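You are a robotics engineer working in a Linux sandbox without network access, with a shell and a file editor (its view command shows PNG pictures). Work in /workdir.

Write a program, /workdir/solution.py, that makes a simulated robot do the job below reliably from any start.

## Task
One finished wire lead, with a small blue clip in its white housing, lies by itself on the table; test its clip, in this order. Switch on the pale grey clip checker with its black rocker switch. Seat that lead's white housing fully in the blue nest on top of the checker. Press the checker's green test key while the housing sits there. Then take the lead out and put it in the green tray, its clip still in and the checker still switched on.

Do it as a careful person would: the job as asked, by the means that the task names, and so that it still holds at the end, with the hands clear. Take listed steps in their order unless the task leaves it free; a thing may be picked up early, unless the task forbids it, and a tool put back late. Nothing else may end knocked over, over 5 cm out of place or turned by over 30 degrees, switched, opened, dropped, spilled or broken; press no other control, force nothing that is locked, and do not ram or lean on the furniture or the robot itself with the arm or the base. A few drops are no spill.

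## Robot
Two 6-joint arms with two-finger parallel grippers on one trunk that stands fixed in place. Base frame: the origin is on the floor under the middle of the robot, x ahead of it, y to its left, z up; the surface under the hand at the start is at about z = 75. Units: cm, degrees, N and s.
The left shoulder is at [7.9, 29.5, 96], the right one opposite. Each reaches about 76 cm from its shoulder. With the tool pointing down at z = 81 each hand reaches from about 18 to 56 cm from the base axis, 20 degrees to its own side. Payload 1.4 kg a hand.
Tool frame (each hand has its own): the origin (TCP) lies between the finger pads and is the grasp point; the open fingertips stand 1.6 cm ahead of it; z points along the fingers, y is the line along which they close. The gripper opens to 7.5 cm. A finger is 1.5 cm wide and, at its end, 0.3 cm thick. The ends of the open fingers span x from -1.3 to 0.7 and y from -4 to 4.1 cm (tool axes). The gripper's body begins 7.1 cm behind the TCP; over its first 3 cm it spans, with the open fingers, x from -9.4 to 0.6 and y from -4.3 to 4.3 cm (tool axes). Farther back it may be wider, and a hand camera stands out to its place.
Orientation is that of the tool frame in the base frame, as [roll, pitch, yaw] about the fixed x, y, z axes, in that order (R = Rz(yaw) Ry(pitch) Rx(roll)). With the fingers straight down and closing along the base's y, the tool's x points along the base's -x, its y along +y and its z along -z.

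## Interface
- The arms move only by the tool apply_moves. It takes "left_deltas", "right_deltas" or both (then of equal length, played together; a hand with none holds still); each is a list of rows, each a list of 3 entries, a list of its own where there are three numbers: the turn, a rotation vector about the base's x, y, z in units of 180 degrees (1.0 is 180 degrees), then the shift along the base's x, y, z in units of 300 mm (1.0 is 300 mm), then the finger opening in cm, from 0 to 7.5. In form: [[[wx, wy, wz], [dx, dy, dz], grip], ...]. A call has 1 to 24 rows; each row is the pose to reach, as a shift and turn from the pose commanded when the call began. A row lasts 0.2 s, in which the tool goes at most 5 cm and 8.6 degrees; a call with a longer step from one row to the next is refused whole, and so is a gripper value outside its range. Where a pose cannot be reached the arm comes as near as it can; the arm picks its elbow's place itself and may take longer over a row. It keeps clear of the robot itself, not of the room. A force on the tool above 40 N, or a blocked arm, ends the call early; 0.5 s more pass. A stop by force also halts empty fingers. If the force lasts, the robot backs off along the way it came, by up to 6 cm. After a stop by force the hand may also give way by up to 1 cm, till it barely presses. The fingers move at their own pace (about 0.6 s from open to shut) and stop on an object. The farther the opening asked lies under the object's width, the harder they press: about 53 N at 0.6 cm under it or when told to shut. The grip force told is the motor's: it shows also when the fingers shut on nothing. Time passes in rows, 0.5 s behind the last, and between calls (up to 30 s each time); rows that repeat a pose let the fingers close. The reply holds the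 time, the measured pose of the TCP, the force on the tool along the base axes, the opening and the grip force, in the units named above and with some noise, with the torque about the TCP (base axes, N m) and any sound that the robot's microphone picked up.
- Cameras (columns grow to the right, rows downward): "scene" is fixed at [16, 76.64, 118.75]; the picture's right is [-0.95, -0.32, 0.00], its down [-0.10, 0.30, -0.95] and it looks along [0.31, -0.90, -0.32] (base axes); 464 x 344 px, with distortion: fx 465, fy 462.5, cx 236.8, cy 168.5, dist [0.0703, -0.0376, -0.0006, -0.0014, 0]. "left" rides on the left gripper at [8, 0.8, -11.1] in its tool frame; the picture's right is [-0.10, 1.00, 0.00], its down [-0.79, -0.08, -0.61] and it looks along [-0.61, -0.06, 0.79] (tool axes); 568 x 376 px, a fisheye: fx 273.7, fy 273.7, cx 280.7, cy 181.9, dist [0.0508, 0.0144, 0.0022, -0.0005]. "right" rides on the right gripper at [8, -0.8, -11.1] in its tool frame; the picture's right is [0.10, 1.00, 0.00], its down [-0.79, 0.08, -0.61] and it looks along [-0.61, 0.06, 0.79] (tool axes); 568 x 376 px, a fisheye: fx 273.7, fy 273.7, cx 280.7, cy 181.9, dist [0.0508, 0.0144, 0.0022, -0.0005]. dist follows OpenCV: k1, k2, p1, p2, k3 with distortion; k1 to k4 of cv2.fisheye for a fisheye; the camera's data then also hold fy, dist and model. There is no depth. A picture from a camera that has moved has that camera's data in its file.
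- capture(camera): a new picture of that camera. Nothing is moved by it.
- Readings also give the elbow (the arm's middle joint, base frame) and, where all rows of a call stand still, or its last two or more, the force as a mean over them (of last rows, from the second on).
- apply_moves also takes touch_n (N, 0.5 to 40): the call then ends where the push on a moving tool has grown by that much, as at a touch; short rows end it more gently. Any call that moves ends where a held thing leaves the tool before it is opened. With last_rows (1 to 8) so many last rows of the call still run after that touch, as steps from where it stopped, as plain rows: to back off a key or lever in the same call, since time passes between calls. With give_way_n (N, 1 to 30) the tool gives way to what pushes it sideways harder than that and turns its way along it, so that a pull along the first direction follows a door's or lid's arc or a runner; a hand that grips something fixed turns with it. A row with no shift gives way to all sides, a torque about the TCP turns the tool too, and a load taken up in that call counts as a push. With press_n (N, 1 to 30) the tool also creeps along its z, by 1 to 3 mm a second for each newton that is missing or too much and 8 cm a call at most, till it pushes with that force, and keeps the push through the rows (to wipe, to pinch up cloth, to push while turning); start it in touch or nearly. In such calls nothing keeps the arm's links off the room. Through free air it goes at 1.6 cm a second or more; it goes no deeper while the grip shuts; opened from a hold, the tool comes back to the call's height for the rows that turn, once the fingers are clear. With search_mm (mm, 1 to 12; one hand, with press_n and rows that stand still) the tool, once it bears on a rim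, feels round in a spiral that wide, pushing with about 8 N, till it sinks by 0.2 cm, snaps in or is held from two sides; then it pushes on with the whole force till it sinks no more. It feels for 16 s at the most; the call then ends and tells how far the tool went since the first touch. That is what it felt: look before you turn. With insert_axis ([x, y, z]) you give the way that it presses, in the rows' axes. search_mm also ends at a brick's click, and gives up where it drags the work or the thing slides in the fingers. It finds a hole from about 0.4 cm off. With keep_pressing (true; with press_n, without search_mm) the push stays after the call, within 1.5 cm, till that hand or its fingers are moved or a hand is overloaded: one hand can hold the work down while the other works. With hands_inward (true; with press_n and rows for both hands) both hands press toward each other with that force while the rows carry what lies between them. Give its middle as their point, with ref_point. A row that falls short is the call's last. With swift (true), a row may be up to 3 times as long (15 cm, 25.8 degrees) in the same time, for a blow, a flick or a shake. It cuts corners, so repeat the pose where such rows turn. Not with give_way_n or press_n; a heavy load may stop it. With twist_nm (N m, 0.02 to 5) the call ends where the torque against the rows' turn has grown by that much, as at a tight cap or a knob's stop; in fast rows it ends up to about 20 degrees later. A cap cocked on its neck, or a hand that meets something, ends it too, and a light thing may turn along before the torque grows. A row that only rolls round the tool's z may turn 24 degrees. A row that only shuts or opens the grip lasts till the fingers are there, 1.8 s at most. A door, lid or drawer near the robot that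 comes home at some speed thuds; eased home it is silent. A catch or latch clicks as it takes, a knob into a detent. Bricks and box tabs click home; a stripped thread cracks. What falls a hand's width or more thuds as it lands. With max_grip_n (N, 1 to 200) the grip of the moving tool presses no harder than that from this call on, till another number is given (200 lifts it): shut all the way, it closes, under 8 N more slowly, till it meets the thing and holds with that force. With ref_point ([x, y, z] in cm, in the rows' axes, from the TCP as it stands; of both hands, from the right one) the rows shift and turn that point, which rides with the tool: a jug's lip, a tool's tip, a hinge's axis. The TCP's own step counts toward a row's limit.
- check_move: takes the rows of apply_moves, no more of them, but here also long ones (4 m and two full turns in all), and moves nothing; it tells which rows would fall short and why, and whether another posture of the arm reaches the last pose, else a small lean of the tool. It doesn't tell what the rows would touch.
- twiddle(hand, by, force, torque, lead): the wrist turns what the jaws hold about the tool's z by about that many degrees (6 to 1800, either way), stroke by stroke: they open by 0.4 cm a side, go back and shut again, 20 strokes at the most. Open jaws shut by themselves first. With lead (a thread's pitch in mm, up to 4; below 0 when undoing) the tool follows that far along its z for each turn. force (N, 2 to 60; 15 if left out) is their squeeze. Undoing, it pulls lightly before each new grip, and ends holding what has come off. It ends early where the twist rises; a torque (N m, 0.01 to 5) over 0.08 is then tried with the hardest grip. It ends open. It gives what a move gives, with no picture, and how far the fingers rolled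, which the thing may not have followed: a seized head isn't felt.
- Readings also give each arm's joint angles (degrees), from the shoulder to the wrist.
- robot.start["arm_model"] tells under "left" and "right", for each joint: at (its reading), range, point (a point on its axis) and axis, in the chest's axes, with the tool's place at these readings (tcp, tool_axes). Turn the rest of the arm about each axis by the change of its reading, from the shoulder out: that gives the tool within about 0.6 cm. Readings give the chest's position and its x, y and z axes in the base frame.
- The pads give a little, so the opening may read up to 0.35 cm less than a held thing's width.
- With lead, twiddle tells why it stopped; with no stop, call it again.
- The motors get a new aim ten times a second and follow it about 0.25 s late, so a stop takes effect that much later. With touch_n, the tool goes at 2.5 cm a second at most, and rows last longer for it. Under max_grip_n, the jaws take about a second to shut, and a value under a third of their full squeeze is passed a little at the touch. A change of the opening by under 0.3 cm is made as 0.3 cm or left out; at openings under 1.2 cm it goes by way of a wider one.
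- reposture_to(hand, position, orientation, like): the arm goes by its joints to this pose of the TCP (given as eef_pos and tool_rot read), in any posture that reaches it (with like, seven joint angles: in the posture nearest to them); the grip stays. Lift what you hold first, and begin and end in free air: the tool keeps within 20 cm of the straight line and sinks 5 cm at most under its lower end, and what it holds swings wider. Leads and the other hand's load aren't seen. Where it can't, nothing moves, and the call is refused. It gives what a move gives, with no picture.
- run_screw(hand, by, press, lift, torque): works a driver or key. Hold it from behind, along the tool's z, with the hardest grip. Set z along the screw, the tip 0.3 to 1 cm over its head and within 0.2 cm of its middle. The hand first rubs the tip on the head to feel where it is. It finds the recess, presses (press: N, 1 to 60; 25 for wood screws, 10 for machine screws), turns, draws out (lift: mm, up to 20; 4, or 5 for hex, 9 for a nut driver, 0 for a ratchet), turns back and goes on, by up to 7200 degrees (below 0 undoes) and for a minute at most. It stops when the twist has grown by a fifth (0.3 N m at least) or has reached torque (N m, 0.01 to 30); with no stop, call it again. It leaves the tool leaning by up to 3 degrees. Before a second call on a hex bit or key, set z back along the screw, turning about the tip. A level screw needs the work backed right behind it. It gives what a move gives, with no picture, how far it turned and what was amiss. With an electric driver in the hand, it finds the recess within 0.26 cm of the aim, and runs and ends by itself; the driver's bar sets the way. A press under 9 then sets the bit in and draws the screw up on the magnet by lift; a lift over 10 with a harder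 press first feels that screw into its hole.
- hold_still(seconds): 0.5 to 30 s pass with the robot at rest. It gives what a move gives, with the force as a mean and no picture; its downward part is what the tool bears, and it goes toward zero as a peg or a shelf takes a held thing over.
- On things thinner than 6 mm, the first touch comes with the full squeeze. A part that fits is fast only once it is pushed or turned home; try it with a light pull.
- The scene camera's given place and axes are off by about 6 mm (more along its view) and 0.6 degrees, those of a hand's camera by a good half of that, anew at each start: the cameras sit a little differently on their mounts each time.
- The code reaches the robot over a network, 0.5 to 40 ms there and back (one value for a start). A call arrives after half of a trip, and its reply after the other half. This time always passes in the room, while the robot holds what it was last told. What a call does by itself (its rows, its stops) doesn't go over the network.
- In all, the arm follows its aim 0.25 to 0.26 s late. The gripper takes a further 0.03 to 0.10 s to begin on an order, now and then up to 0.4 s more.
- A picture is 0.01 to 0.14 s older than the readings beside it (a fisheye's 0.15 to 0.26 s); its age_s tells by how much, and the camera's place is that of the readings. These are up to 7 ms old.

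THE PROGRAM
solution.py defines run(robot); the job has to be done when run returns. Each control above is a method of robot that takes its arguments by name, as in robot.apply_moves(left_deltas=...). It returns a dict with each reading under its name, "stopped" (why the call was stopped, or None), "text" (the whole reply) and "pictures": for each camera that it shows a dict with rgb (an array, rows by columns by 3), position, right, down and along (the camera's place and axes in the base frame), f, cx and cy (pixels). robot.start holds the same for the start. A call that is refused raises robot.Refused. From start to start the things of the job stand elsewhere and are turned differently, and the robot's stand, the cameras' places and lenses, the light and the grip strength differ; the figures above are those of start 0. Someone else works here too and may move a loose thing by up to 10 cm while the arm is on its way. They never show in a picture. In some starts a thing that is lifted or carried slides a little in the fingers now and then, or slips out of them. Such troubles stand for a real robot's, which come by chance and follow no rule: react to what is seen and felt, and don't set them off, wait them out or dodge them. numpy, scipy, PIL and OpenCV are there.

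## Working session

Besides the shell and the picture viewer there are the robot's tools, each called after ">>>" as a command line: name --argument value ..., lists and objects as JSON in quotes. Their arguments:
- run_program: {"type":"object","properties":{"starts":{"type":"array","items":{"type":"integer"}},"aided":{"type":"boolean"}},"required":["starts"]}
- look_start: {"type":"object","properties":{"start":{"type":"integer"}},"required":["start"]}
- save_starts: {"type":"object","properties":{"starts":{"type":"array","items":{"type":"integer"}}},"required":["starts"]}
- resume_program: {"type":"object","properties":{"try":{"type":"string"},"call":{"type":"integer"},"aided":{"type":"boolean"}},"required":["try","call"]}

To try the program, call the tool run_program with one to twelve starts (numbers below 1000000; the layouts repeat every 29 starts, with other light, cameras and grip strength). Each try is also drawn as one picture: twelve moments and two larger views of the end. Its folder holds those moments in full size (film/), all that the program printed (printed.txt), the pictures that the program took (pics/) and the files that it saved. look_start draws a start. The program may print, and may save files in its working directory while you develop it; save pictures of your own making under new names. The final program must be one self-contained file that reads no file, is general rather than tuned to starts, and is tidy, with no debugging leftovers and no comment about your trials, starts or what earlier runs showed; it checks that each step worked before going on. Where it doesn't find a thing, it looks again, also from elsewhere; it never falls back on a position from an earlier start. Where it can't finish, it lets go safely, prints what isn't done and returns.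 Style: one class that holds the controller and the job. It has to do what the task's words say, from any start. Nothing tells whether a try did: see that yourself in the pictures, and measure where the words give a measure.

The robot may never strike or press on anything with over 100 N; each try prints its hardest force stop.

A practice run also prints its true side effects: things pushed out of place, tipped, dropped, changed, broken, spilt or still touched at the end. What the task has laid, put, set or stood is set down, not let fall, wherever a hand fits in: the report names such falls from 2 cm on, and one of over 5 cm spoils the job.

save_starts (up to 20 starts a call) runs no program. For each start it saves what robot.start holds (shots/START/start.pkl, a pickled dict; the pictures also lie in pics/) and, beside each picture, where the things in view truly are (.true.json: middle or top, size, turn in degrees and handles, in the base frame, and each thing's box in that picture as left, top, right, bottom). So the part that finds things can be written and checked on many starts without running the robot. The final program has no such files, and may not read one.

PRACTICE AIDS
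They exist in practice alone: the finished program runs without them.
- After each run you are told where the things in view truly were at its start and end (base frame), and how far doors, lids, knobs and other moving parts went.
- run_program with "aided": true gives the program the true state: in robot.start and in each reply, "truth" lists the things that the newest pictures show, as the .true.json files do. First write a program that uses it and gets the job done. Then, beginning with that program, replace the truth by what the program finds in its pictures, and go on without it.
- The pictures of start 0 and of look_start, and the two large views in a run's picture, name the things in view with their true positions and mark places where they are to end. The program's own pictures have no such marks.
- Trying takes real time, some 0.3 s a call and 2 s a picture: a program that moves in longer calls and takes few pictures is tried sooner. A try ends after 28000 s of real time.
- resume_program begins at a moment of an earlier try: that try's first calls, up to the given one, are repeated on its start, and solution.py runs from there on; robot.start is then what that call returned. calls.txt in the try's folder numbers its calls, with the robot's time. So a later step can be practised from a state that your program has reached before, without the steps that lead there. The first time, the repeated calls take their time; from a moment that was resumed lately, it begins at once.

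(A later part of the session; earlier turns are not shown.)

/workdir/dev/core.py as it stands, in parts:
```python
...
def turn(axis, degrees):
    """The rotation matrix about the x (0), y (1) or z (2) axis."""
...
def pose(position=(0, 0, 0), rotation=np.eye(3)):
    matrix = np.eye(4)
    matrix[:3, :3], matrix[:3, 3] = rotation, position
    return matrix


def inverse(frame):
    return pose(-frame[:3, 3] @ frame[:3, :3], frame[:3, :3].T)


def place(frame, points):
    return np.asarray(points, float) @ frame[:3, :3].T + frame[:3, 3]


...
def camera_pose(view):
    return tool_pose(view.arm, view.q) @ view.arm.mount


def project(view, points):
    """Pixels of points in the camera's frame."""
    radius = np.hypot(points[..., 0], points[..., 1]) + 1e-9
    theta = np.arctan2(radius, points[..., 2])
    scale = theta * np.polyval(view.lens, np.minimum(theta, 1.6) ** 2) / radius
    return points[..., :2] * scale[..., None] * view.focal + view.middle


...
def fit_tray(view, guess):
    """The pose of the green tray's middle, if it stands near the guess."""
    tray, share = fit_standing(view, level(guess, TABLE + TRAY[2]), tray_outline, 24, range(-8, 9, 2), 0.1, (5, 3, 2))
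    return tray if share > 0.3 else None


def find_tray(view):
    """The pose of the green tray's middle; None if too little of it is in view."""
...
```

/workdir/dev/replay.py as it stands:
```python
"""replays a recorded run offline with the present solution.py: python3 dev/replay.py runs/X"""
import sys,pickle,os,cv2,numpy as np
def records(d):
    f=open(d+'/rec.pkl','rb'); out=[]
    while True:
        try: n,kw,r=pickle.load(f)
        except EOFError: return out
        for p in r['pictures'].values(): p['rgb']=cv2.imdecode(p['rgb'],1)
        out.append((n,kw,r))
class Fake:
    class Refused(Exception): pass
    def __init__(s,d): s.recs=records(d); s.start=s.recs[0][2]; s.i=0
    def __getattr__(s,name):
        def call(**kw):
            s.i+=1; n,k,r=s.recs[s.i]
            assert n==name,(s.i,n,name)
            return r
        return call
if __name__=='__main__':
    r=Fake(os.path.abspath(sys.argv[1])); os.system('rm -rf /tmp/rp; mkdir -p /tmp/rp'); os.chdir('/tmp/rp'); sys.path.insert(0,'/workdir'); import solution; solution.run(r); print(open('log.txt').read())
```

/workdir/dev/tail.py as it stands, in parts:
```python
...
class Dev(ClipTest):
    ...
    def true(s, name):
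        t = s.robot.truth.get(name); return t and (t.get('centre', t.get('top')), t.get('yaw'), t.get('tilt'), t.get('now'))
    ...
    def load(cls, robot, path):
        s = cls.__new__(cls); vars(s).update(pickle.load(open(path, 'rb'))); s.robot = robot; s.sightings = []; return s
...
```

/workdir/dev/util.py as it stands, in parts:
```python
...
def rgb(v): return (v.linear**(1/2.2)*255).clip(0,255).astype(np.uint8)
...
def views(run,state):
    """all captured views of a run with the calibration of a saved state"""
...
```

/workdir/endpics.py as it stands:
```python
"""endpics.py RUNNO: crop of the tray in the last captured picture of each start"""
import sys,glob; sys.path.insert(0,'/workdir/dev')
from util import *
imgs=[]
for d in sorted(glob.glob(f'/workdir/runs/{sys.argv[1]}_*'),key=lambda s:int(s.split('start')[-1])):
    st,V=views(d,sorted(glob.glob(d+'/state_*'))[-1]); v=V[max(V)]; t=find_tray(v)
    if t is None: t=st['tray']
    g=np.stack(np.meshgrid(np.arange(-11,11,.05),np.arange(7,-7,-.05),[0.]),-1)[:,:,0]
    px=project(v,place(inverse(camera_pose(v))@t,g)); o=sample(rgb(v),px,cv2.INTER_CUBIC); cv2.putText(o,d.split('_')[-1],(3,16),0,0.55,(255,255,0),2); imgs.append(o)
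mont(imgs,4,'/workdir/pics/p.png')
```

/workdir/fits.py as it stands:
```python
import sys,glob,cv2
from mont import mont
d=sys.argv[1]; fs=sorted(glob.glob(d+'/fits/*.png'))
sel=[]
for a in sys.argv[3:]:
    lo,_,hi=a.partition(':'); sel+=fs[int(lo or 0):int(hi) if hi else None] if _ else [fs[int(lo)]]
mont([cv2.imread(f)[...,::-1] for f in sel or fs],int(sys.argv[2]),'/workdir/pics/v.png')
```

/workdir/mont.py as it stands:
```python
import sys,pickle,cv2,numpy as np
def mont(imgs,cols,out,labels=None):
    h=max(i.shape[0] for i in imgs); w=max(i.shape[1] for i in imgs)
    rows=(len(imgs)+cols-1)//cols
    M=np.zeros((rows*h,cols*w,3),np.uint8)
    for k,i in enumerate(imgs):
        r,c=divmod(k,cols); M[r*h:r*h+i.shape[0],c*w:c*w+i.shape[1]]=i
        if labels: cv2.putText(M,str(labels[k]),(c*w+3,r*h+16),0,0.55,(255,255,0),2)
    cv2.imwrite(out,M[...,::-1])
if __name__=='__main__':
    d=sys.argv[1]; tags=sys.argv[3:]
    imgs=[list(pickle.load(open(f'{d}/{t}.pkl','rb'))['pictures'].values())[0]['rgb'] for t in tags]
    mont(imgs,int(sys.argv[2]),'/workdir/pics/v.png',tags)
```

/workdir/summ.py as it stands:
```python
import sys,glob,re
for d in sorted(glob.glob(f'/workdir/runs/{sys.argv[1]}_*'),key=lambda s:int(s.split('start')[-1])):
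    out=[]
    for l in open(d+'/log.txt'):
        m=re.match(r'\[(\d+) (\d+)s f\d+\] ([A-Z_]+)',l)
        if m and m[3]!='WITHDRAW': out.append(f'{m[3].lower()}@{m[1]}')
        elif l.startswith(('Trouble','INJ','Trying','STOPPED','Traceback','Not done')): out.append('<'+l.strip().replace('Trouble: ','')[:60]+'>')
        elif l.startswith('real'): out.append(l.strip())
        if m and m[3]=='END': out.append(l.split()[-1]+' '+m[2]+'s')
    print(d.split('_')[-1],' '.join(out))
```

>>> run_program --starts '[0,3,21,24,22,15]' --aided true

```text
start 0: the program ran to its end; ended at 220 s after 124 calls; force stops 0; side effects: lead done is still touched; picture: runs/023_start0/film.png
truly, at the start (base frame, cm): checker power switch middle [58.8, 5.3, 79.1], turned to -12.0 degrees (shut -12.0, open 12.0); finished wire lead middle [39.2, -3.0, 75.4], turned -90.0 degrees; checker nest top [62.7, 4.7, 79.4], turned -90.0 degrees; checker test key middle [58.8, 1.5, 79.4], slid to -0.0 (shut 0.0, open 0.3); pass tray middle [63.0, 17.2, 76.4], turned 17.0 degrees; rework tray middle [50.3, -2.7, 76.3], turned -90.0 degrees; flexible wire lead middle [57.5, 36.0, 78.3], turned 122.0 degrees; parts scale tare button middle [48.9, -26.4, 76.9], slid to -0.0 (shut 0.0, open 0.2); flexible wire lead middle [60.1, 36.0, 77.5], turned 135.0 degrees; banded lead hank middle [61.1, 39.2, 76.9], turned -90.0 degrees; parts scale middle [57.5, -20.9, 75.9], turned -90.0 degrees; clip checker middle [61.5, 1.5, 77.8], turned -90.0 degrees; flexible wire lead middle [54.1, 48.7, 75.4], turned 80.0 degrees
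truly, at the end (base frame, cm): checker power switch middle [58.8, 5.3, 79.1], turned to 12.0 degrees (shut -12.0, open 12.0); finished wire lead middle [27.7, -31.8, 96.3], turned -91.0 degrees; checker nest top [62.7, 4.7, 79.4], turned -90.0 degrees; checker test key middle [58.8, 1.5, 79.4], slid to -0.0 (shut 0.0, open 0.3); pass tray middle [63.0, 17.2, 76.4], turned 17.0 degrees; flexible wire lead middle [57.5, 36.0, 78.3], turned 122.0 degrees; clip checker middle [61.5, 1.5, 77.8], turned -90.0 degrees; flexible wire lead middle [60.1, 36.0, 77.5], turned 135.0 degrees; rework tray middle [50.3, -2.7, 76.3], turned -90.0 degrees; flexible wire lead middle [67.8, 3.8, 75.4], turned -178.0 degrees; banded lead hank middle [61.1, 39.2, 76.9], turned -90.0 degrees; parts scale tare button middle [48.9, -26.4, 76.9], slid to -0.0 (shut 0.0, open 0.2); flexible wire lead middle [69.1, 3.2, 75.5], turned 179.0 degrees; flexible wire lead middle [70.4, 2.6, 75.4], turned 177.0 degrees; flexible wire lead middle [73.1, 3.8, 75.4], turned 173.0 degrees; flexible wire lead middle [71.7, 2.0, 75.4], turned 175.0 degrees
truly, parts that move: checker power switch turns from -12 (shut) to 12 (open) degrees: -12 at the start, -12 to 12 on the way, 12 at the end; checker test key slides from 0 (shut) to 3 (open) mm: -0 at the start, -0 to 3 on the way, -0 at the end; parts scale tare button slides from 0 (shut) to 2 (open) mm: -0 at the start, -0 to -0 on the way, -0 at the end
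 File "solution.py", line 1302, in g
    r = f(s, *a, **k); note(s, name, a, r); return r
                       ~~~~^^^^^^^^^^^^^^^
  File "solution.py", line 1313, in note
    elif name == 'laying': s.log('  laying', arm.name, round(r.cost), r.way and P(r.way[-1] @ a[1]))
                                                       ~~~~~^^^^^^^^
OverflowError: cannot convert float infinity to integer

start 3: the program ran to its end; ended at 196 s after 109 calls; force stops 0; side effects: none; picture: runs/023_start3/film.png
truly, at the start (base frame, cm): checker power switch middle [63.8, -4.7, 79.1], turned to -12.0 degrees (shut -12.0, open 12.0); finished wire lead middle [44.2, -13.0, 75.4], turned -90.0 degrees; checker nest top [67.7, -5.3, 79.4], turned -90.0 degrees; checker test key middle [63.8, -8.5, 79.4], slid to -0.0 (shut 0.0, open 0.3); pass tray middle [67.6, 10.5, 76.4], turned -66.0 degrees; rework tray middle [55.3, -12.7, 76.3], turned -90.0 degrees; flexible wire lead middle [62.5, 25.9, 78.3], turned 122.0 degrees; parts scale tare button middle [53.9, -36.4, 76.9], slid to -0.0 (shut 0.0, open 0.2); banded lead hank middle [66.1, 29.2, 76.9], turned -90.0 degrees; flexible wire lead middle [65.1, 26.0, 77.5], turned 135.0 degrees; flexible wire lead middle [59.1, 38.6, 75.4], turned 80.0 degrees; parts scale middle [62.5, -30.9, 75.9], turned -90.0 degrees
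truly, at the end (base frame, cm): checker power switch middle [63.8, -4.7, 79.1], turned to 12.0 degrees (shut -12.0, open 12.0); finished wire lead middle [67.7, -5.3, 80.6], turned -90.0 degrees; checker nest top [67.7, -5.3, 79.4], turned -90.0 degrees; checker test key middle [63.8, -8.5, 79.4], slid to -0.0 (shut 0.0, open 0.3); pass tray middle [67.6, 10.5, 76.4], turned -66.0 degrees; retainer clip middle [67.8, -5.3, 81.5], turned -90.0 degrees; clip checker middle [66.5, -8.5, 77.8], turned -90.0 degrees; rework tray middle [55.3, -12.7, 76.3], turned -90.0 degrees; flexible wire lead middle [72.8, -6.2, 75.4], turned -178.0 degrees; flexible wire lead middle [74.1, -6.8, 75.5], turned 179.0 degrees; flexible wire lead middle [75.4, -7.4, 75.4], turned 177.0 degrees; flexible wire lead middle [76.7, -8.0, 75.4], turned 175.0 degrees; flexible wire lead middle [78.0, -6.2, 75.4], turned 173.0 degrees; parts scale middle [62.5, -30.9, 75.9], turned -90.0 degrees; insulating tape roll middle [85.0, -9.0, 76.3], turned -90.0 degrees; insulating tape roll middle [85.5, -15.7, 76.3], turned -90.0 degrees
truly, parts that move: checker power switch turns from -12 (shut) to 12 (open) degrees: -12 at the start, -12 to 12 on the way, 12 at the end; checker test key slides from 0 (shut) to 3 (open) mm: -0 at the start, -0 to 3 on the way, -0 at the end; parts scale tare button slides from 0 (shut) to 2 (open) mm: -0 at the start, -0 to -0 on the way, -0 at the end
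 File "solution.py", line 1302, in g
    r = f(s, *a, **k); note(s, name, a, r); return r
                       ~~~~^^^^^^^^^^^^^^^
  File "solution.py", line 1313, in note
    elif name == 'laying': s.log('  laying', arm.name, round(r.cost), r.way and P(r.way[-1] @ a[1]))
                                                       ~~~~~^^^^^^^^
OverflowError: cannot convert float infinity to integer

start 21: the program ran to its end; ended at 249 s after 133 calls; force stops 0; side effects: none; picture: runs/023_start21/film.png
truly, at the start (base frame, cm): checker power switch middle [58.8, -4.7, 79.1], turned to -12.0 degrees (shut -12.0, open 12.0); finished wire lead middle [39.2, -13.0, 75.4], turned -90.0 degrees; checker nest top [62.7, -5.3, 79.4], turned -90.0 degrees; checker test key middle [58.8, -8.5, 79.4], slid to -0.0 (shut 0.0, open 0.3); pass tray middle [63.5, 7.2, 76.4], turned -167.0 degrees; rework tray middle [50.3, -12.7, 76.3], turned -90.0 degrees; parts scale tare button middle [48.9, -36.4, 76.9], slid to -0.0 (shut 0.0, open 0.2); clip checker middle [61.5, -8.5, 77.8], turned -90.0 degrees; parts scale middle [57.5, -30.9, 75.9], turned -90.0 degrees; flexible wire lead middle [57.5, 26.0, 78.3], turned 122.0 degrees; flexible wire lead middle [60.1, 26.0, 77.5], turned 135.0 degrees; banded lead hank middle [61.1, 29.2, 76.9], turned -90.0 degrees; flexible wire lead middle [67.8, -6.2, 75.4], turned -178.0 degrees
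truly, at the end (base frame, cm): checker power switch middle [58.8, -4.7, 79.1], turned to 12.0 degrees (shut -12.0, open 12.0); finished wire lead middle [58.5, 7.3, 75.9], turned 102.0 degrees; checker nest top [62.7, -5.3, 79.4], turned -90.0 degrees; checker test key middle [58.8, -8.5, 79.4], slid to -0.0 (shut 0.0, open 0.3); pass tray middle [63.4, 7.2, 76.4], turned -167.0 degrees; parts scale tare button middle [48.9, -36.4, 76.9], slid to -0.0 (shut 0.0, open 0.2); flexible wire lead middle [54.1, 38.6, 75.4], turned 80.0 degrees; flexible wire lead middle [57.5, 26.0, 78.3], turned 122.0 degrees; banded lead hank middle [61.1, 29.2, 76.9], turned -90.0 degrees; parts scale middle [57.5, -30.9, 75.9], turned -90.0 degrees; rework tray middle [50.3, -12.7, 76.3], turned -90.0 degrees; flexible wire lead middle [60.1, 26.0, 77.5], turned 135.0 degrees; retainer clip middle [57.4, 43.2, 75.2], turned 170.0 degrees; retainer clip middle [57.5, 45.4, 76.2], turned 101.0 degrees; retainer clip middle [58.3, 43.7, 76.2], turned -78.0 degrees; retainer clip middle [58.8, 42.4, 76.0], turned 62.0 degrees
truly, parts that move: checker power switch turns from -12 (shut) to 12 (open) degrees: -12 at the start, -12 to 12 on the way, 12 at the end; checker test key slides from 0 (shut) to 3 (open) mm: -0 at the start, -0 to 3 on the way, -0 at the end; parts scale tare button slides from 0 (shut) to 2 (open) mm: -0 at the start, -0 to -0 on the way, -0 at the end

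start 24: the program ran to its end; ended at 274 s after 157 calls; force stops 0; side effects: none; picture: runs/023_start24/film.png
truly, at the start (base frame, cm): checker power switch middle [63.8, 0.3, 79.1], turned to -12.0 degrees (shut -12.0, open 12.0); finished wire lead middle [44.2, -8.0, 75.4], turned -90.0 degrees; checker nest top [67.7, -0.3, 79.4], turned -90.0 degrees; checker test key middle [63.8, -3.5, 79.4], slid to -0.0 (shut 0.0, open 0.3); pass tray middle [59.3, 13.6, 76.3], turned -155.0 degrees; rework tray middle [55.3, -7.7, 76.3], turned -90.0 degrees; parts scale tare button middle [53.9, -31.4, 76.9], slid to -0.0 (shut 0.0, open 0.2); parts scale middle [62.5, -25.9, 75.9], turned -90.0 degrees; clip checker middle [66.5, -3.5, 77.8], turned -90.0 degrees
truly, at the end (base frame, cm): checker power switch middle [63.8, 0.2, 79.1], turned to 12.0 degrees (shut -12.0, open 12.0); finished wire lead middle [53.6, 12.3, 75.8], turned 114.0 degrees; checker nest top [67.7, -0.3, 79.4], turned -90.0 degrees; checker test key middle [63.8, -3.5, 79.4], slid to -0.0 (shut 0.0, open 0.3); pass tray middle [59.3, 13.6, 76.3], turned -155.0 degrees; parts scale tare button middle [53.9, -31.4, 76.9], slid to -0.0 (shut 0.0, open 0.2); flexible wire lead middle [62.5, 30.9, 78.3], turned 122.0 degrees; flexible wire lead middle [59.1, 43.6, 75.4], turned 80.0 degrees; banded lead hank middle [66.1, 34.2, 76.9], turned -90.0 degrees; parts scale middle [62.5, -25.9, 75.9], turned -90.0 degrees; rework tray middle [55.3, -7.7, 76.3], turned -90.0 degrees; flexible wire lead middle [65.1, 31.0, 77.5], turned 135.0 degrees
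truly, parts that move: checker power switch turns from -12 (shut) to 12 (open) degrees: -12 at the start, -12 to 12 on the way, 12 at the end; checker test key slides from 0 (shut) to 3 (open) mm: -0 at the start, -0 to 3 on the way, -0 at the end; parts scale tare button slides from 0 (shut) to 2 (open) mm: -0 at the start, -0 to -0 on the way, -0 at the end

start 22: the program ran to its end; ended at 224 s after 131 calls; force stops 0; side effects: none; picture: runs/023_start22/film.png
truly, at the start (base frame, cm): checker power switch middle [58.8, 5.3, 79.1], turned to -12.0 degrees (shut -12.0, open 12.0); finished wire lead middle [39.2, -3.0, 75.4], turned -90.0 degrees; checker nest top [62.7, 4.7, 79.4], turned -90.0 degrees; checker test key middle [58.8, 1.5, 79.4], slid to -0.0 (shut 0.0, open 0.3); pass tray middle [58.6, 16.9, 76.3], turned -24.0 degrees; rework tray middle [50.3, -2.7, 76.3], turned -90.0 degrees; parts scale tare button middle [48.9, -26.4, 76.9], slid to -0.0 (shut 0.0, open 0.2); parts scale middle [57.5, -20.9, 75.9], turned -90.0 degrees; clip checker middle [61.5, 1.5, 77.8], turned -90.0 degrees
truly, at the end (base frame, cm): checker power switch middle [58.8, 5.3, 79.1], turned to 12.0 degrees (shut -12.0, open 12.0); finished wire lead middle [53.2, 20.8, 75.9], turned -129.0 degrees; checker nest top [62.7, 4.7, 79.4], turned -90.0 degrees; checker test key middle [58.8, 1.5, 79.4], slid to -0.0 (shut 0.0, open 0.3); pass tray middle [58.5, 16.9, 76.3], turned -24.0 degrees; parts scale tare button middle [48.9, -26.4, 76.9], slid to -0.0 (shut 0.0, open 0.2); flexible wire lead middle [57.5, 36.0, 78.3], turned 122.0 degrees; banded lead hank middle [61.1, 39.2, 76.9], turned -90.0 degrees; flexible wire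 lead middle [60.1, 36.0, 77.5], turned 135.0 degrees; flexible wire lead middle [54.1, 48.6, 75.4], turned 80.0 degrees; parts scale middle [57.5, -20.9, 75.9], turned -90.0 degrees; retainer clip middle [57.4, 53.2, 75.2], turned 170.0 degrees; retainer clip middle [58.8, 52.4, 76.0], turned 62.0 degrees; retainer clip middle [58.3, 53.7, 76.2], turned -78.0 degrees; retainer clip middle [58.9, 52.2, 75.4], turned -26.0 degrees; retainer clip middle [59.3, 52.8, 76.4], turned -26.0 degrees
truly, parts that move: checker power switch turns from -12 (shut) to 12 (open) degrees: -12 at the start, -12 to 12 on the way, 12 at the end; checker test key slides from 0 (shut) to 3 (open) mm: -0 at the start, -0 to 3 on the way, -0 at the end; parts scale tare button slides from 0 (shut) to 2 (open) mm: -0 at the start, -0 to -0 on the way, -0 at the end

start 15: the program ran to its end; ended at 219 s after 119 calls; force stops 0; side effects: none; picture: runs/023_start15/film.png
truly, at the start (base frame, cm): checker power switch middle [53.8, 0.3, 79.1], turned to -12.0 degrees (shut -12.0, open 12.0); finished wire lead middle [34.2, -8.0, 75.4], turned -90.0 degrees; checker nest top [57.7, -0.3, 79.4], turned -90.0 degrees; checker test key middle [53.8, -3.5, 79.4], slid to -0.0 (shut 0.0, open 0.3); pass tray middle [55.3, 12.0, 76.4], turned -22.0 degrees; rework tray middle [45.3, -7.7, 76.3], turned -90.0 degrees; parts scale tare button middle [43.9, -31.4, 76.9], slid to -0.0 (shut 0.0, open 0.2); parts scale middle [52.5, -25.9, 75.9], turned -90.0 degrees; flexible wire lead middle [52.5, 31.0, 78.3], turned 122.0 degrees; clip checker middle [56.5, -3.5, 77.8], turned -90.0 degrees; flexible wire lead middle [55.1, 31.0, 77.5], turned 135.0 degrees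; banded lead hank middle [56.1, 34.2, 76.9], turned -90.0 degrees; flexible wire lead middle [49.1, 43.7, 75.4], turned 80.0 degrees; flexible wire lead middle [65.4, -2.4, 75.4], turned 177.0 degrees
truly, at the end (base frame, cm): checker power switch middle [53.8, 0.3, 79.1], turned to 12.0 degrees (shut -12.0, open 12.0); finished wire lead middle [50.2, 15.6, 75.8], turned -130.0 degrees; checker nest top [57.7, -0.3, 79.4], turned -90.0 degrees; checker test key middle [53.8, -3.5, 79.4], slid to -0.0 (shut 0.0, open 0.3); pass tray middle [55.3, 12.0, 76.4], turned -22.0 degrees; parts scale tare button middle [43.9, -31.4, 76.9], slid to -0.0 (shut 0.0, open 0.2); flexible wire lead middle [52.5, 31.0, 78.3], turned 122.0 degrees; banded lead hank middle [56.1, 34.2, 76.9], turned -90.0 degrees; flexible wire lead middle [49.1, 43.7, 75.4], turned 80.0 degrees; parts scale middle [52.5, -25.9, 75.9], turned -90.0 degrees; flexible wire lead middle [55.1, 31.0, 77.5], turned 135.0 degrees; retainer clip middle [52.4, 48.2, 75.2], turned 170.0 degrees; rework tray middle [45.3, -7.7, 76.3], turned -90.0 degrees; retainer clip middle [53.8, 47.4, 76.0], turned 62.0 degrees; retainer clip middle [53.3, 48.7, 76.2], turned -78.0 degrees; retainer clip middle [54.3, 47.8, 76.4], turned -26.0 degrees
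truly, parts that move: checker power switch turns from -12 (shut) to 12 (open) degrees: -12 at the start, -12 to 12 on the way, 12 at the end; checker test key slides from 0 (shut) to 3 (open) mm: -0 at the start, -0 to 3 on the way, -0 at the end; parts scale tare button slides from 0 (shut) to 2 (open) mm: -0 at the start, -0 to -0 on the way, -0 at the end
```

```bash
cd /workdir && sed -i "s/round(r.cost), r.way/np.round(r.cost), r.way/" dev/tail.py && sed -i 's/t=find_tray(v)$/t=find_tray(v)/' endpics.py && python3 summ.py 023 && python3 endpics.py 023; sed -n '/TEST/,$p' runs/023_start21/log.txt | cut -c1-170; sed -n '/TEST/,$p' runs/023_start24/log.txt | cut -c1-170
```

```text
start0 survey@37 switch_on@51 pick_up@64 hand_over@80 seat@98 test@108 take_out@121 <Traceback (most recent call last):> real time 505
start3 survey@36 switch_on@47 pick_up@74 hand_over@88 seat@99 test@109 <Traceback (most recent call last):> real time 415
start15 survey@37 switch_on@47 pick_up@61 hand_over@75 seat@86 test@96 take_out@107 put_in_tray@118 end@119 True 219s real time 503
start21 survey@34 switch_on@44 pick_up@57 hand_over@71 seat@83 test@94 take_out@105 hand_over@119 put_in_tray@119 put_in_tray@132 end@133 True 249s real time 585
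start22 survey@38 switch_on@49 pick_up@65 hand_over@77 seat@95 test@105 take_out@119 put_in_tray@130 end@131 True 224s real time 520
start24 survey@36 switch_on@46 pick_up@67 hand_over@80 seat@98 test@113 take_out@125 hand_over@143 put_in_tray@143 put_in_tray@156 end@157 True 274s real time 619
[94 177s f34] TEST {'power', 'pass'} ([62.7, -5.3, 80.6], -90.0, 0, None)
[94 177s f34]   laying left 55 [-6.78  1.58  0.35] [172.4  54.6 156.8]
[97 186s f35]   checker [61.67 -4.86 81.01] [ 0.4 -1.   0.1]
[99 188s f36]   checker [61.6  -5.17 80.89] [ 0.1 -0.7 -0.1]
[101 190s f36]   settled [-0.1   0.09 -0.  ]
[102 192s f36]   grasped right 0.95 [-0.46  0.    0.16] ([62.7, -5.3, 80.6], -90.0, 1, None)
[105 196s f37]   checker [61.52 -4.87 80.99] [ 0.1 -0.7  0.3]
[105 196s f38]   held [ 0.07  0.03  0.3  -0.28  0.04  0.26] ([57.6, -5.6, 85.1], -90.0, 1, None)
[105 196s f38] TAKE_OUT {'power'} ([57.6, -5.6, 85.1], -90.0, 1, None)
[107 198s f39]   found green tray [62.85  7.74 76.29] [ 0.   0.  13.3]
[107 198s f39]   laying right 74 [-7.2   0.77  0.41] [165.7  69.3 157.7]
[107 198s f39]   laying left 34 [-6.01  0.85 -0.26] [  0.9  10.  178.4]
[107 198s f39]   meeting_place [ 36.   0. 101.] [-40.  70.  60.]
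[113 214s f40]   held [ 0.28  0.07 -0.14 -0.02  0.01  0.65] ([37.3, -0.7, 100.9], 8.0, 19, None)
[115 216s f41]   held [-0.01  0.06 -0.1   0.28  0.13  0.34] ([37.3, -0.7, 100.9], 8.0, 19, None)
[116 217s f41]   settled [ 0.05  0.02 -0.03]
[117 218s f41]   grasped left 0.95 [ 1.29  0.   -0.39] ([37.4, -0.7, 100.9], 8.0, 19, None)
[119 222s f41] HAND_OVER {'power'} ([37.4, -0.7, 100.9], 8.0, 19, None)
[119 222s f41] PUT_IN_TRAY {'power'} ([37.4, -0.7, 100.9], 8.0, 19, None)
[123 233s f42]   found green tray [62.42  7.21 75.92] [ 0.   0.  12.8]
[123 233s f42]   laying left 34 [-6.01  0.85 -0.26] [  0.9  10.  178.4]
[126 237s f43]   settled [-0.03 -0.25  0.08]
[127 239s f43]   pushed [55.58  6.83 75.91] [0.7, -0.7, 3.5]
[132 245s f44]   found lead in the green tray [62.38  6.98 75.99] [ 0.   0.  12.1]
[132 245s f44] PUT_IN_TRAY {'power'} ([58.5, 7.3, 75.9], 102.0, 84, None)
[133 249s f44] END True
real time 585
[113 196s f40] TEST {'pass', 'power'} ([67.7, -0.3, 80.6], -89.0, 0, None)
[113 196s f40]   laying right 74 [-7.17 -0.99  0.41] [165.7  69.3 171.7]
[116 201s f41]   checker [68.87 -1.12 80.96] [ 0.  -0.2 -0.7]
[118 203s f42]   checker [68.87 -1.3  80.93] [-0.2 -0.1 -0.8]
[121 206s f42]   settled [ 0.03  0.04 -0.12]
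[122 207s f42]   grasped right 0.98 [-0.34  0.    0.29] ([67.7, -0.4, 80.6], -90.0, 0, None)
[125 211s f43]   checker [68.81 -0.99 81.01] [ 0.  -0.2 -0.5]
[125 211s f44]   held [-0.14  0.04  0.45 -0.19 -0.02 -0.17] ([62.7, -0.6, 85.3], -90.0, 0, None)
[125 211s f44] TAKE_OUT {'power'} ([62.7, -0.6, 85.3], -90.0, 0, None)
[128 219s f45]   found green tray [60.99 12.5  75.8 ] [ 0.   0.  24.1]
[128 219s f45]   laying right 74 [-7.2   0.77  0.41] [165.7  69.3 157.7]
[128 219s f45]   laying left 4 [-6.39  0.9  -0.5 ] [  0.    0.  178.3]
[128 219s f45]   meeting_place [ 36.   0. 101.] [-40.  70.  60.]
[135 237s f46]   held [ 0.23 -0.05 -0.43  0.31  0.63 -1.02] ([34.9, -0.1, 100.5], 9.0, 19, None)
[137 239s f47]   held [-0.15  0.02 -0.29  0.73  1.09 -1.82] ([34.9, -0.1, 100.4], 9.0, 19, None)
[140 242s f47]   settled [-0.04 -0.03  0.07]
[141 243s f47]   grasped left 0.98 [ 1.17  0.   -0.41] ([34.9, -0.1, 100.4], 9.0, 19, None)
[143 247s f47] HAND_OVER {'power'} ([34.9, -0.1, 100.5], 9.0, 20, None)
[143 247s f47] PUT_IN_TRAY {'power'} ([34.9, -0.1, 100.5], 9.0, 20, None)
[147 258s f48]   found green tray [61.02 12.76 75.85] [ 0.   0.  24.3]
[147 258s f48]   laying left 4 [-6.39  0.9  -0.49] [  0.    0.  178.3]
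[150 262s f49]   settled [ 0.01 -0.11  0.1 ]
[151 264s f49]   pushed [53.44 10.74 76.06] [3.7, -0.6, 2.1]
[156 271s f50]   found lead in the green tray [60.96 12.47 75.84] [ 0.   0.  23.8]
[156 271s f50] PUT_IN_TRAY {'power'} ([53.6, 12.3, 75.8], 114.0, 91, None)
[157 274s f50] END True
real time 619
```

View /workdir/pics/p.png

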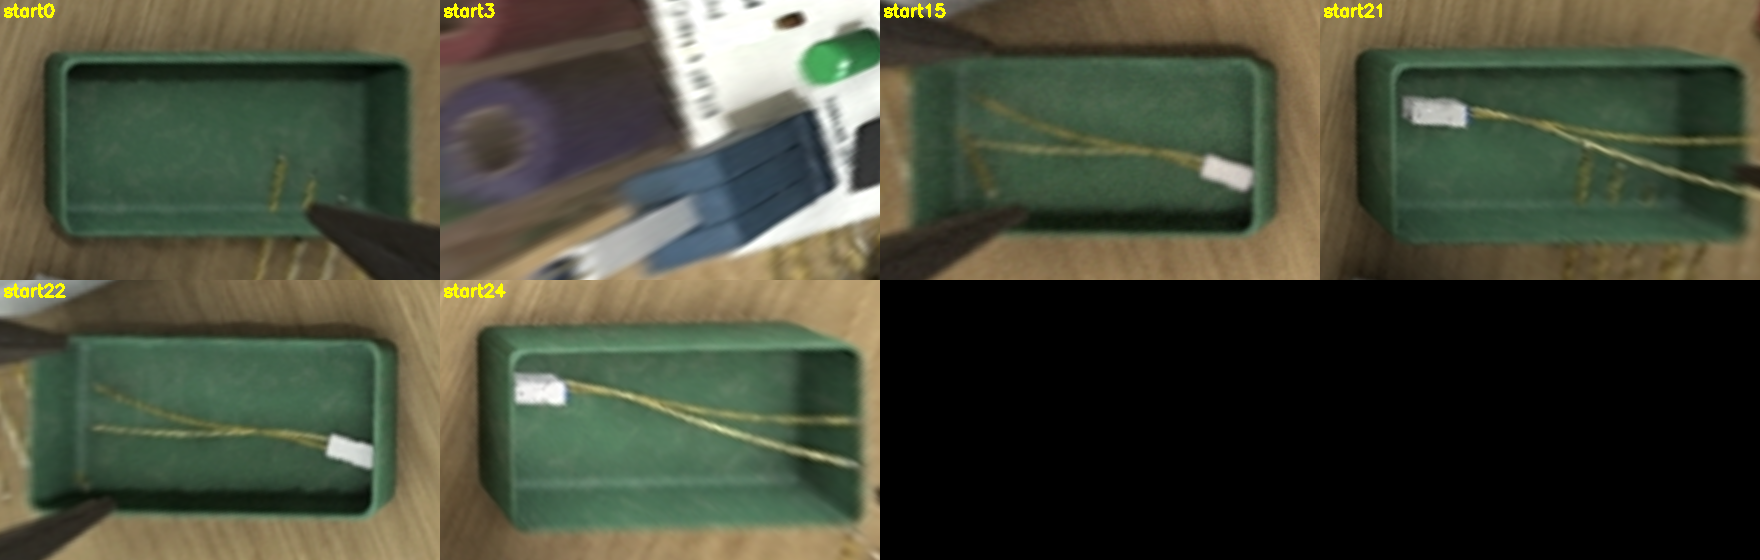

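```bash
cd /workdir && cat tr.py; python3 tr.py runs/023_start21 123 133 | cut -c1-200; python3 tr.py runs/023_start24 147 157 | cut -c1-200; python3 - <<'E'
import json,glob
for t in json.load(open(sorted(glob.glob('/workdir/shots/21/pics/*scene*.true.json'))[0])):
    if 'tray' in str(t.get('name')): print(t)
E
python3 fits.py runs/023_start21 6 40:46
```

```text
"""tr.py RUNDIR a b: truth of lead in the green tray's frame for calls a..b (aided runs)"""
import sys,pickle,numpy as np
f=open(sys.argv[1]+'/rec.pkl','rb'); a,b=int(sys.argv[2]),int(sys.argv[3]); n=0; T={}
while True:
    try: name,kw,rep=pickle.load(f)
    except EOFError: break
    for t in rep.get('truth') or []: T[t['name']]=t
    if a<=n<=b:
        l,t=T['finished wire lead'],T['pass tray']; y=np.radians(t['yaw']); d=np.array(l['centre'])-t['centre']
        print(n,name,np.round([d[0]*np.cos(y)+d[1]*np.sin(y),-d[0]*np.sin(y)+d[1]*np.cos(y),d[2]],1),l['centre'],l['yaw'],l.get('tilt'),t['centre'],rep.get('left_gripper_width'),rep.get('right_gripper_width'))
    n+=1
123 capture [11.9 -4.9 14.9] [50.8, 9.3, 91.3] 79.0 75 [63.5, 7.2, 76.4] None None
124 apply_moves [ 4.5 -0.5  4.3] [59.0, 6.7, 80.7] 100.0 78 [63.5, 7.2, 76.4] 0.95 2.85
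125 capture [ 4.5 -0.5  4.3] [59.0, 6.7, 80.7] 100.0 78 [63.5, 7.2, 76.4] None None
126 apply_moves [ 4.3 -0.6  0.4] [59.2, 6.8, 76.8] 101.0 78 [63.5, 7.2, 76.4] 0.95 2.85
127 apply_moves [ 4.8 -1.1 -0.3] [58.6, 7.2, 76.1] 102.0 78 [63.5, 7.2, 76.4] 0.95 2.85
128 apply_moves [ 4.8 -1.2 -0.3] [58.4, 7.3, 76.1] 102.0 78 [63.4, 7.2, 76.4] 0.95 2.85
129 apply_moves [ 4.8 -1.2 -0.5] [58.5, 7.3, 75.9] 102.0 84 [63.4, 7.2, 76.4] 2.75 2.85
130 apply_moves [ 4.8 -1.2 -0.5] [58.5, 7.3, 75.9] 102.0 84 [63.4, 7.2, 76.4] 2.75 2.85
131 apply_moves [ 4.8 -1.2 -0.5] [58.5, 7.3, 75.9] 102.0 84 [63.4, 7.2, 76.4] 2.75 2.85
132 capture [ 4.8 -1.2 -0.5] [58.5, 7.3, 75.9] 102.0 84 [63.4, 7.2, 76.4] None None
133 apply_moves [ 4.8 -1.2 -0.5] [58.5, 7.3, 75.9] 102.0 84 [63.4, 7.2, 76.4] 2.75 2.85
147 capture [11.8 -6.4 15. ] [45.9, 14.4, 91.3] 82.0 77 [59.3, 13.6, 76.3] None None
148 apply_moves [ 4.7 -0.6  3.8] [54.8, 12.2, 80.1] 113.0 90 [59.3, 13.6, 76.3] 0.96 2.78
149 capture [ 4.7 -0.6  3.8] [54.8, 12.2, 80.1] 113.0 90 [59.3, 13.6, 76.3] None None
150 apply_moves [ 4.9 -0.8  0.1] [54.5, 12.2, 76.4] 114.0 90 [59.3, 13.6, 76.3] 0.96 2.78
151 apply_moves [ 5.5 -0.9 -0.5] [53.9, 12.1, 75.8] 114.0 90 [59.3, 13.6, 76.3] 0.96 2.78
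152 apply_moves [ 5.7 -1.2 -0.4] [53.6, 12.3, 75.9] 114.0 90 [59.3, 13.6, 76.3] 0.96 2.78
153 apply_moves [ 5.7 -1.2 -0.5] [53.6, 12.3, 75.8] 114.0 91 [59.3, 13.6, 76.3] 2.75 2.78
154 apply_moves [ 5.7 -1.2 -0.5] [53.6, 12.3, 75.8] 114.0 91 [59.3, 13.6, 76.3] 2.75 2.78
155 apply_moves [ 5.7 -1.2 -0.5] [53.6, 12.3, 75.8] 114.0 91 [59.3, 13.6, 76.3] 2.75 2.78
156 capture [ 5.7 -1.2 -0.5] [53.6, 12.3, 75.8] 114.0 91 [59.3, 13.6, 76.3] None None
157 apply_moves [ 5.7 -1.2 -0.5] [53.6, 12.3, 75.8] 114.0 91 [59.3, 13.6, 76.3] 2.75 2.78Traceback (most recent call last):
  File "<stdin>", line 3, in <module>
AttributeError: 'str' object has no attribute 'get'
```

View /workdir/pics/v.png

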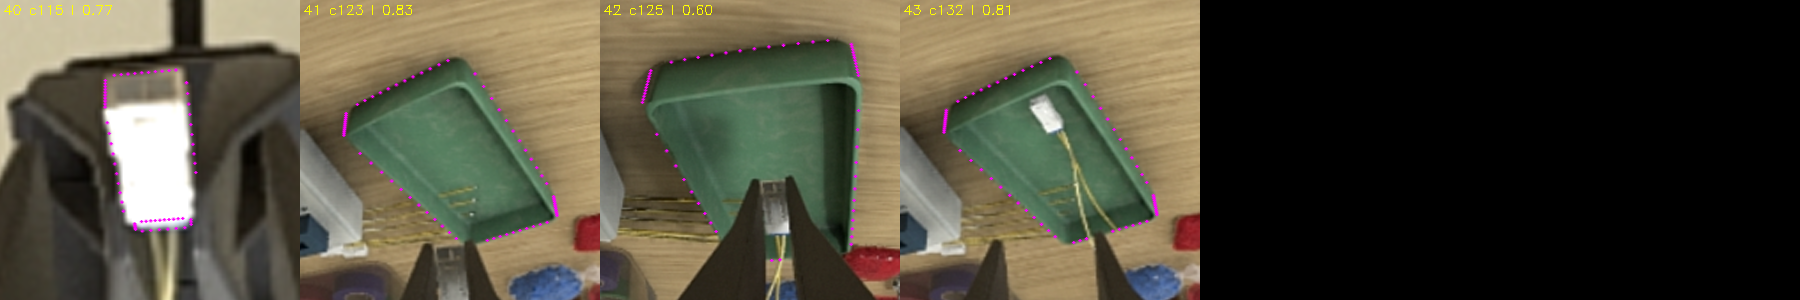

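```bash
cd /workdir && python3 - <<'E'
import json,glob
for s in (21,24,5):
  for f in sorted(glob.glob(f'/workdir/shots/{s}/pics/*scene*.true.json'))[:1]:
    d=json.load(open(f)); d=d if isinstance(d,list) else next(v for v in d.values() if isinstance(v,list))
    for t in d:
        if 'tray' in t['name']: print(t)
E
cat > dev/t_tray.py <<'E'
import sys,glob,re; sys.path.insert(0,'/workdir/dev')
from util import *
out=[]
for d in sorted(glob.glob('/workdir/runs/01[9]_*')+glob.glob('/workdir/runs/023_*')):
    log=open(d+'/log.txt').read().splitlines()
    if not log[-2].endswith('True'): continue
    st,V=views(d,sorted(glob.glob(d+'/state_*'))[-1]); calls=sorted(V)[-3:]; v=V[calls[1]]
    far=find_tray(V[calls[0]]); near=fit_tray(v,far); held=v.arm.held
    if held is None: continue
    est=(v.tools[v.arm.name]@held)[:3,3]; L,T=v.truth['finished wire lead'],v.truth['pass tray']
    true=pose(np.array(T['centre'])+est-L['centre'],turn(2,T['yaw']))
    if (inverse(true)@camera_pose(v))[0,3]<0: true=true@pose(rotation=turn(2,180))
    print(d[-8:],'cam',place(inverse(true),camera_pose(v)[:3,3]),'housing',place(inverse(true),est),'near',place(inverse(true),near[:3,3]),'far',place(inverse(true),far[:3,3]))
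    out.append((V[calls[0]],v,V[calls[2]],true))
pickle.dump(out,open('/tmp/tray.pkl','wb'))
E
python3 dev/t_tray.py
```

```text
{'name': 'pass tray', 'centre': [63.5, 7.2, 76.4], 'size': [16.6, 8.5, 2.6], 'yaw': -167.0, 'tilt': 1, 'foot_top_z': [75.0, 77.8], 'box': [100, 268, 229, 346]}
{'name': 'rework tray', 'centre': [50.3, -12.7, 76.3], 'size': [16.6, 8.5, 2.6], 'yaw': -90.0, 'tilt': 0, 'foot_top_z': [75.0, 77.6], 'box': [149, 211, 227, 263]}
{'name': 'pass tray', 'centre': [59.3, 13.6, 76.3], 'size': [16.6, 8.5, 2.6], 'yaw': -155.0, 'tilt': 0, 'foot_top_z': [75.0, 77.6], 'box': [123, 265, 250, 346]}
{'name': 'rework tray', 'centre': [55.3, -7.7, 76.3], 'size': [16.6, 8.5, 2.6], 'yaw': -90.0, 'tilt': 0, 'foot_top_z': [75.0, 77.6], 'box': [139, 219, 210, 270]}
{'name': 'pass tray', 'centre': [56.6, 15.0, 76.3], 'size': [16.6, 8.5, 2.6], 'yaw': 127.0, 'tilt': 0, 'foot_top_z': [75.0, 77.6], 'box': [303, 229, 386, 280]}
{'name': 'rework tray', 'centre': [55.3, -7.7, 76.3], 'size': [16.6, 8.5, 2.6], 'yaw': -90.0, 'tilt': 0, 'foot_top_z': [75.0, 77.6], 'box': [229, 269, 334, 345]}
_start14 cam [ 5.52  1.07 18.71] housing [4.86 1.73 4.6 ] near [ 0.04  0.04 -0.07] far [-0.47  0.23 -0.22]
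_start15 cam [11.2  -3.26 16.99] housing [ 5.39 -1.06  4.6 ] near [-0.19  0.08 -0.32] far [-0.19  0.5  -0.32]
_start16 cam [ 5.84  1.03 19.04] housing [4.92 1.5  4.5 ] near [-0.    0.06 -0.04] far [-0.25 -0.2  -0.22]
_start18 cam [12.1  -3.77 18.59] housing [ 5.18 -1.29  5.2 ] near [-0.47 -0.09 -0.1 ] far [-0.38  0.03 -0.07]
_start19 cam [ 6.05  1.47 19.27] housing [5.32 2.06 4.6 ] near [ 0.08 -0.05 -0.2 ] far [ 0.12  0.28 -0.19]
_start20 cam [ 6.37  0.61 19.2 ] housing [4.97 1.15 4.2 ] near [-0.1   0.07 -0.08] far [-0.21 -0.46 -0.41]
_start21 cam [16.66 -5.37 13.72] housing [ 5.61 -1.5   5.2 ] near [-0.51  0.13 -0.04] far [-0.19  0.13 -0.25]
_start22 cam [12.98 -4.22 17.22] housing [ 5.21 -1.62  5.2 ] near [-0.17 -0.08  0.09] far [-0.37 -0.17  0.  ]
_start23 cam [ 6.4   1.5  19.21] housing [5.06 2.01 4.7 ] near [ 0.1   0.04 -0.07] far [-0.27  0.19 -0.1 ]
_start25 cam [ 5.55  1.35 18.16] housing [4.72 2.05 3.8 ] near [-0.09  0.04 -0.17] far [-0.51  0.4  -1.01]
_start26 cam [ 7.67  0.98 17.55] housing [ 5.33 -1.7   4.5 ] near [-0.    0.04 -0.19] far [-0.08 -0.34 -0.66]
_start15 cam [12.27 -3.75 17.  ] housing [ 5.15 -1.26  5.  ] near [-0.07 -0.01 -0.01] far [-0.05  0.15 -0.13]
_start21 cam [17.78 -2.06 11.78] housing [ 4.5  -0.53  4.3 ] near [-0.76  0.04 -0.25] far [-0.53  0.36 -0.56]
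_start22 cam [13.35 -4.2  17.84] housing [ 5.52 -1.59  5.5 ] near [ 0.05 -0.17  0.27] far [-0.2  -0.21  0.24]
_start24 cam [16.28 -1.79 13.05] housing [ 4.67 -0.63  3.8 ] near [-0.48  0.03 -0.27] far [-0.82  0.56 -0.73]
```

```bash
cd /workdir && cat > dev/t_tray2.py <<'E'
import sys; sys.path.insert(0,'/workdir/dev')
from util import *
S=pickle.load(open('/tmp/tray.pkl','rb')); ims=[]
for i in (12,14,6,3):
    _,v,_,true=S[i]; o=cv2.resize(rgb(v),None,fx=2.6,fy=2.6,interpolation=cv2.INTER_CUBIC); c=inverse(camera_pose(v))@true
    for z in (-1.3,1.3):
        P_=[(8.3,4.25),(8.3,-4.25),(-8.3,-4.25),(-8.3,4.25),(8.3,4.25)]
        pts=np.vstack([np.linspace((*a,z),(*b,z),25) for a,b in zip(P_,P_[1:])])
        for p in (project(v,place(c,pts))+.5)*2.6-.5: cv2.circle(o,tuple((p*16).astype(int)),16,(255,0,255),-1,cv2.LINE_AA,4)
    m=(project(v,place(c,[5,0,0]))*2.6).astype(int); ims.append(cv2.getRectSubPix(o,(700,600),(float(m[0]),float(m[1]))))
mont(ims,2,'/workdir/pics/v.png')
E
python3 dev/t_tray2.py
```

```text
(no output)
```

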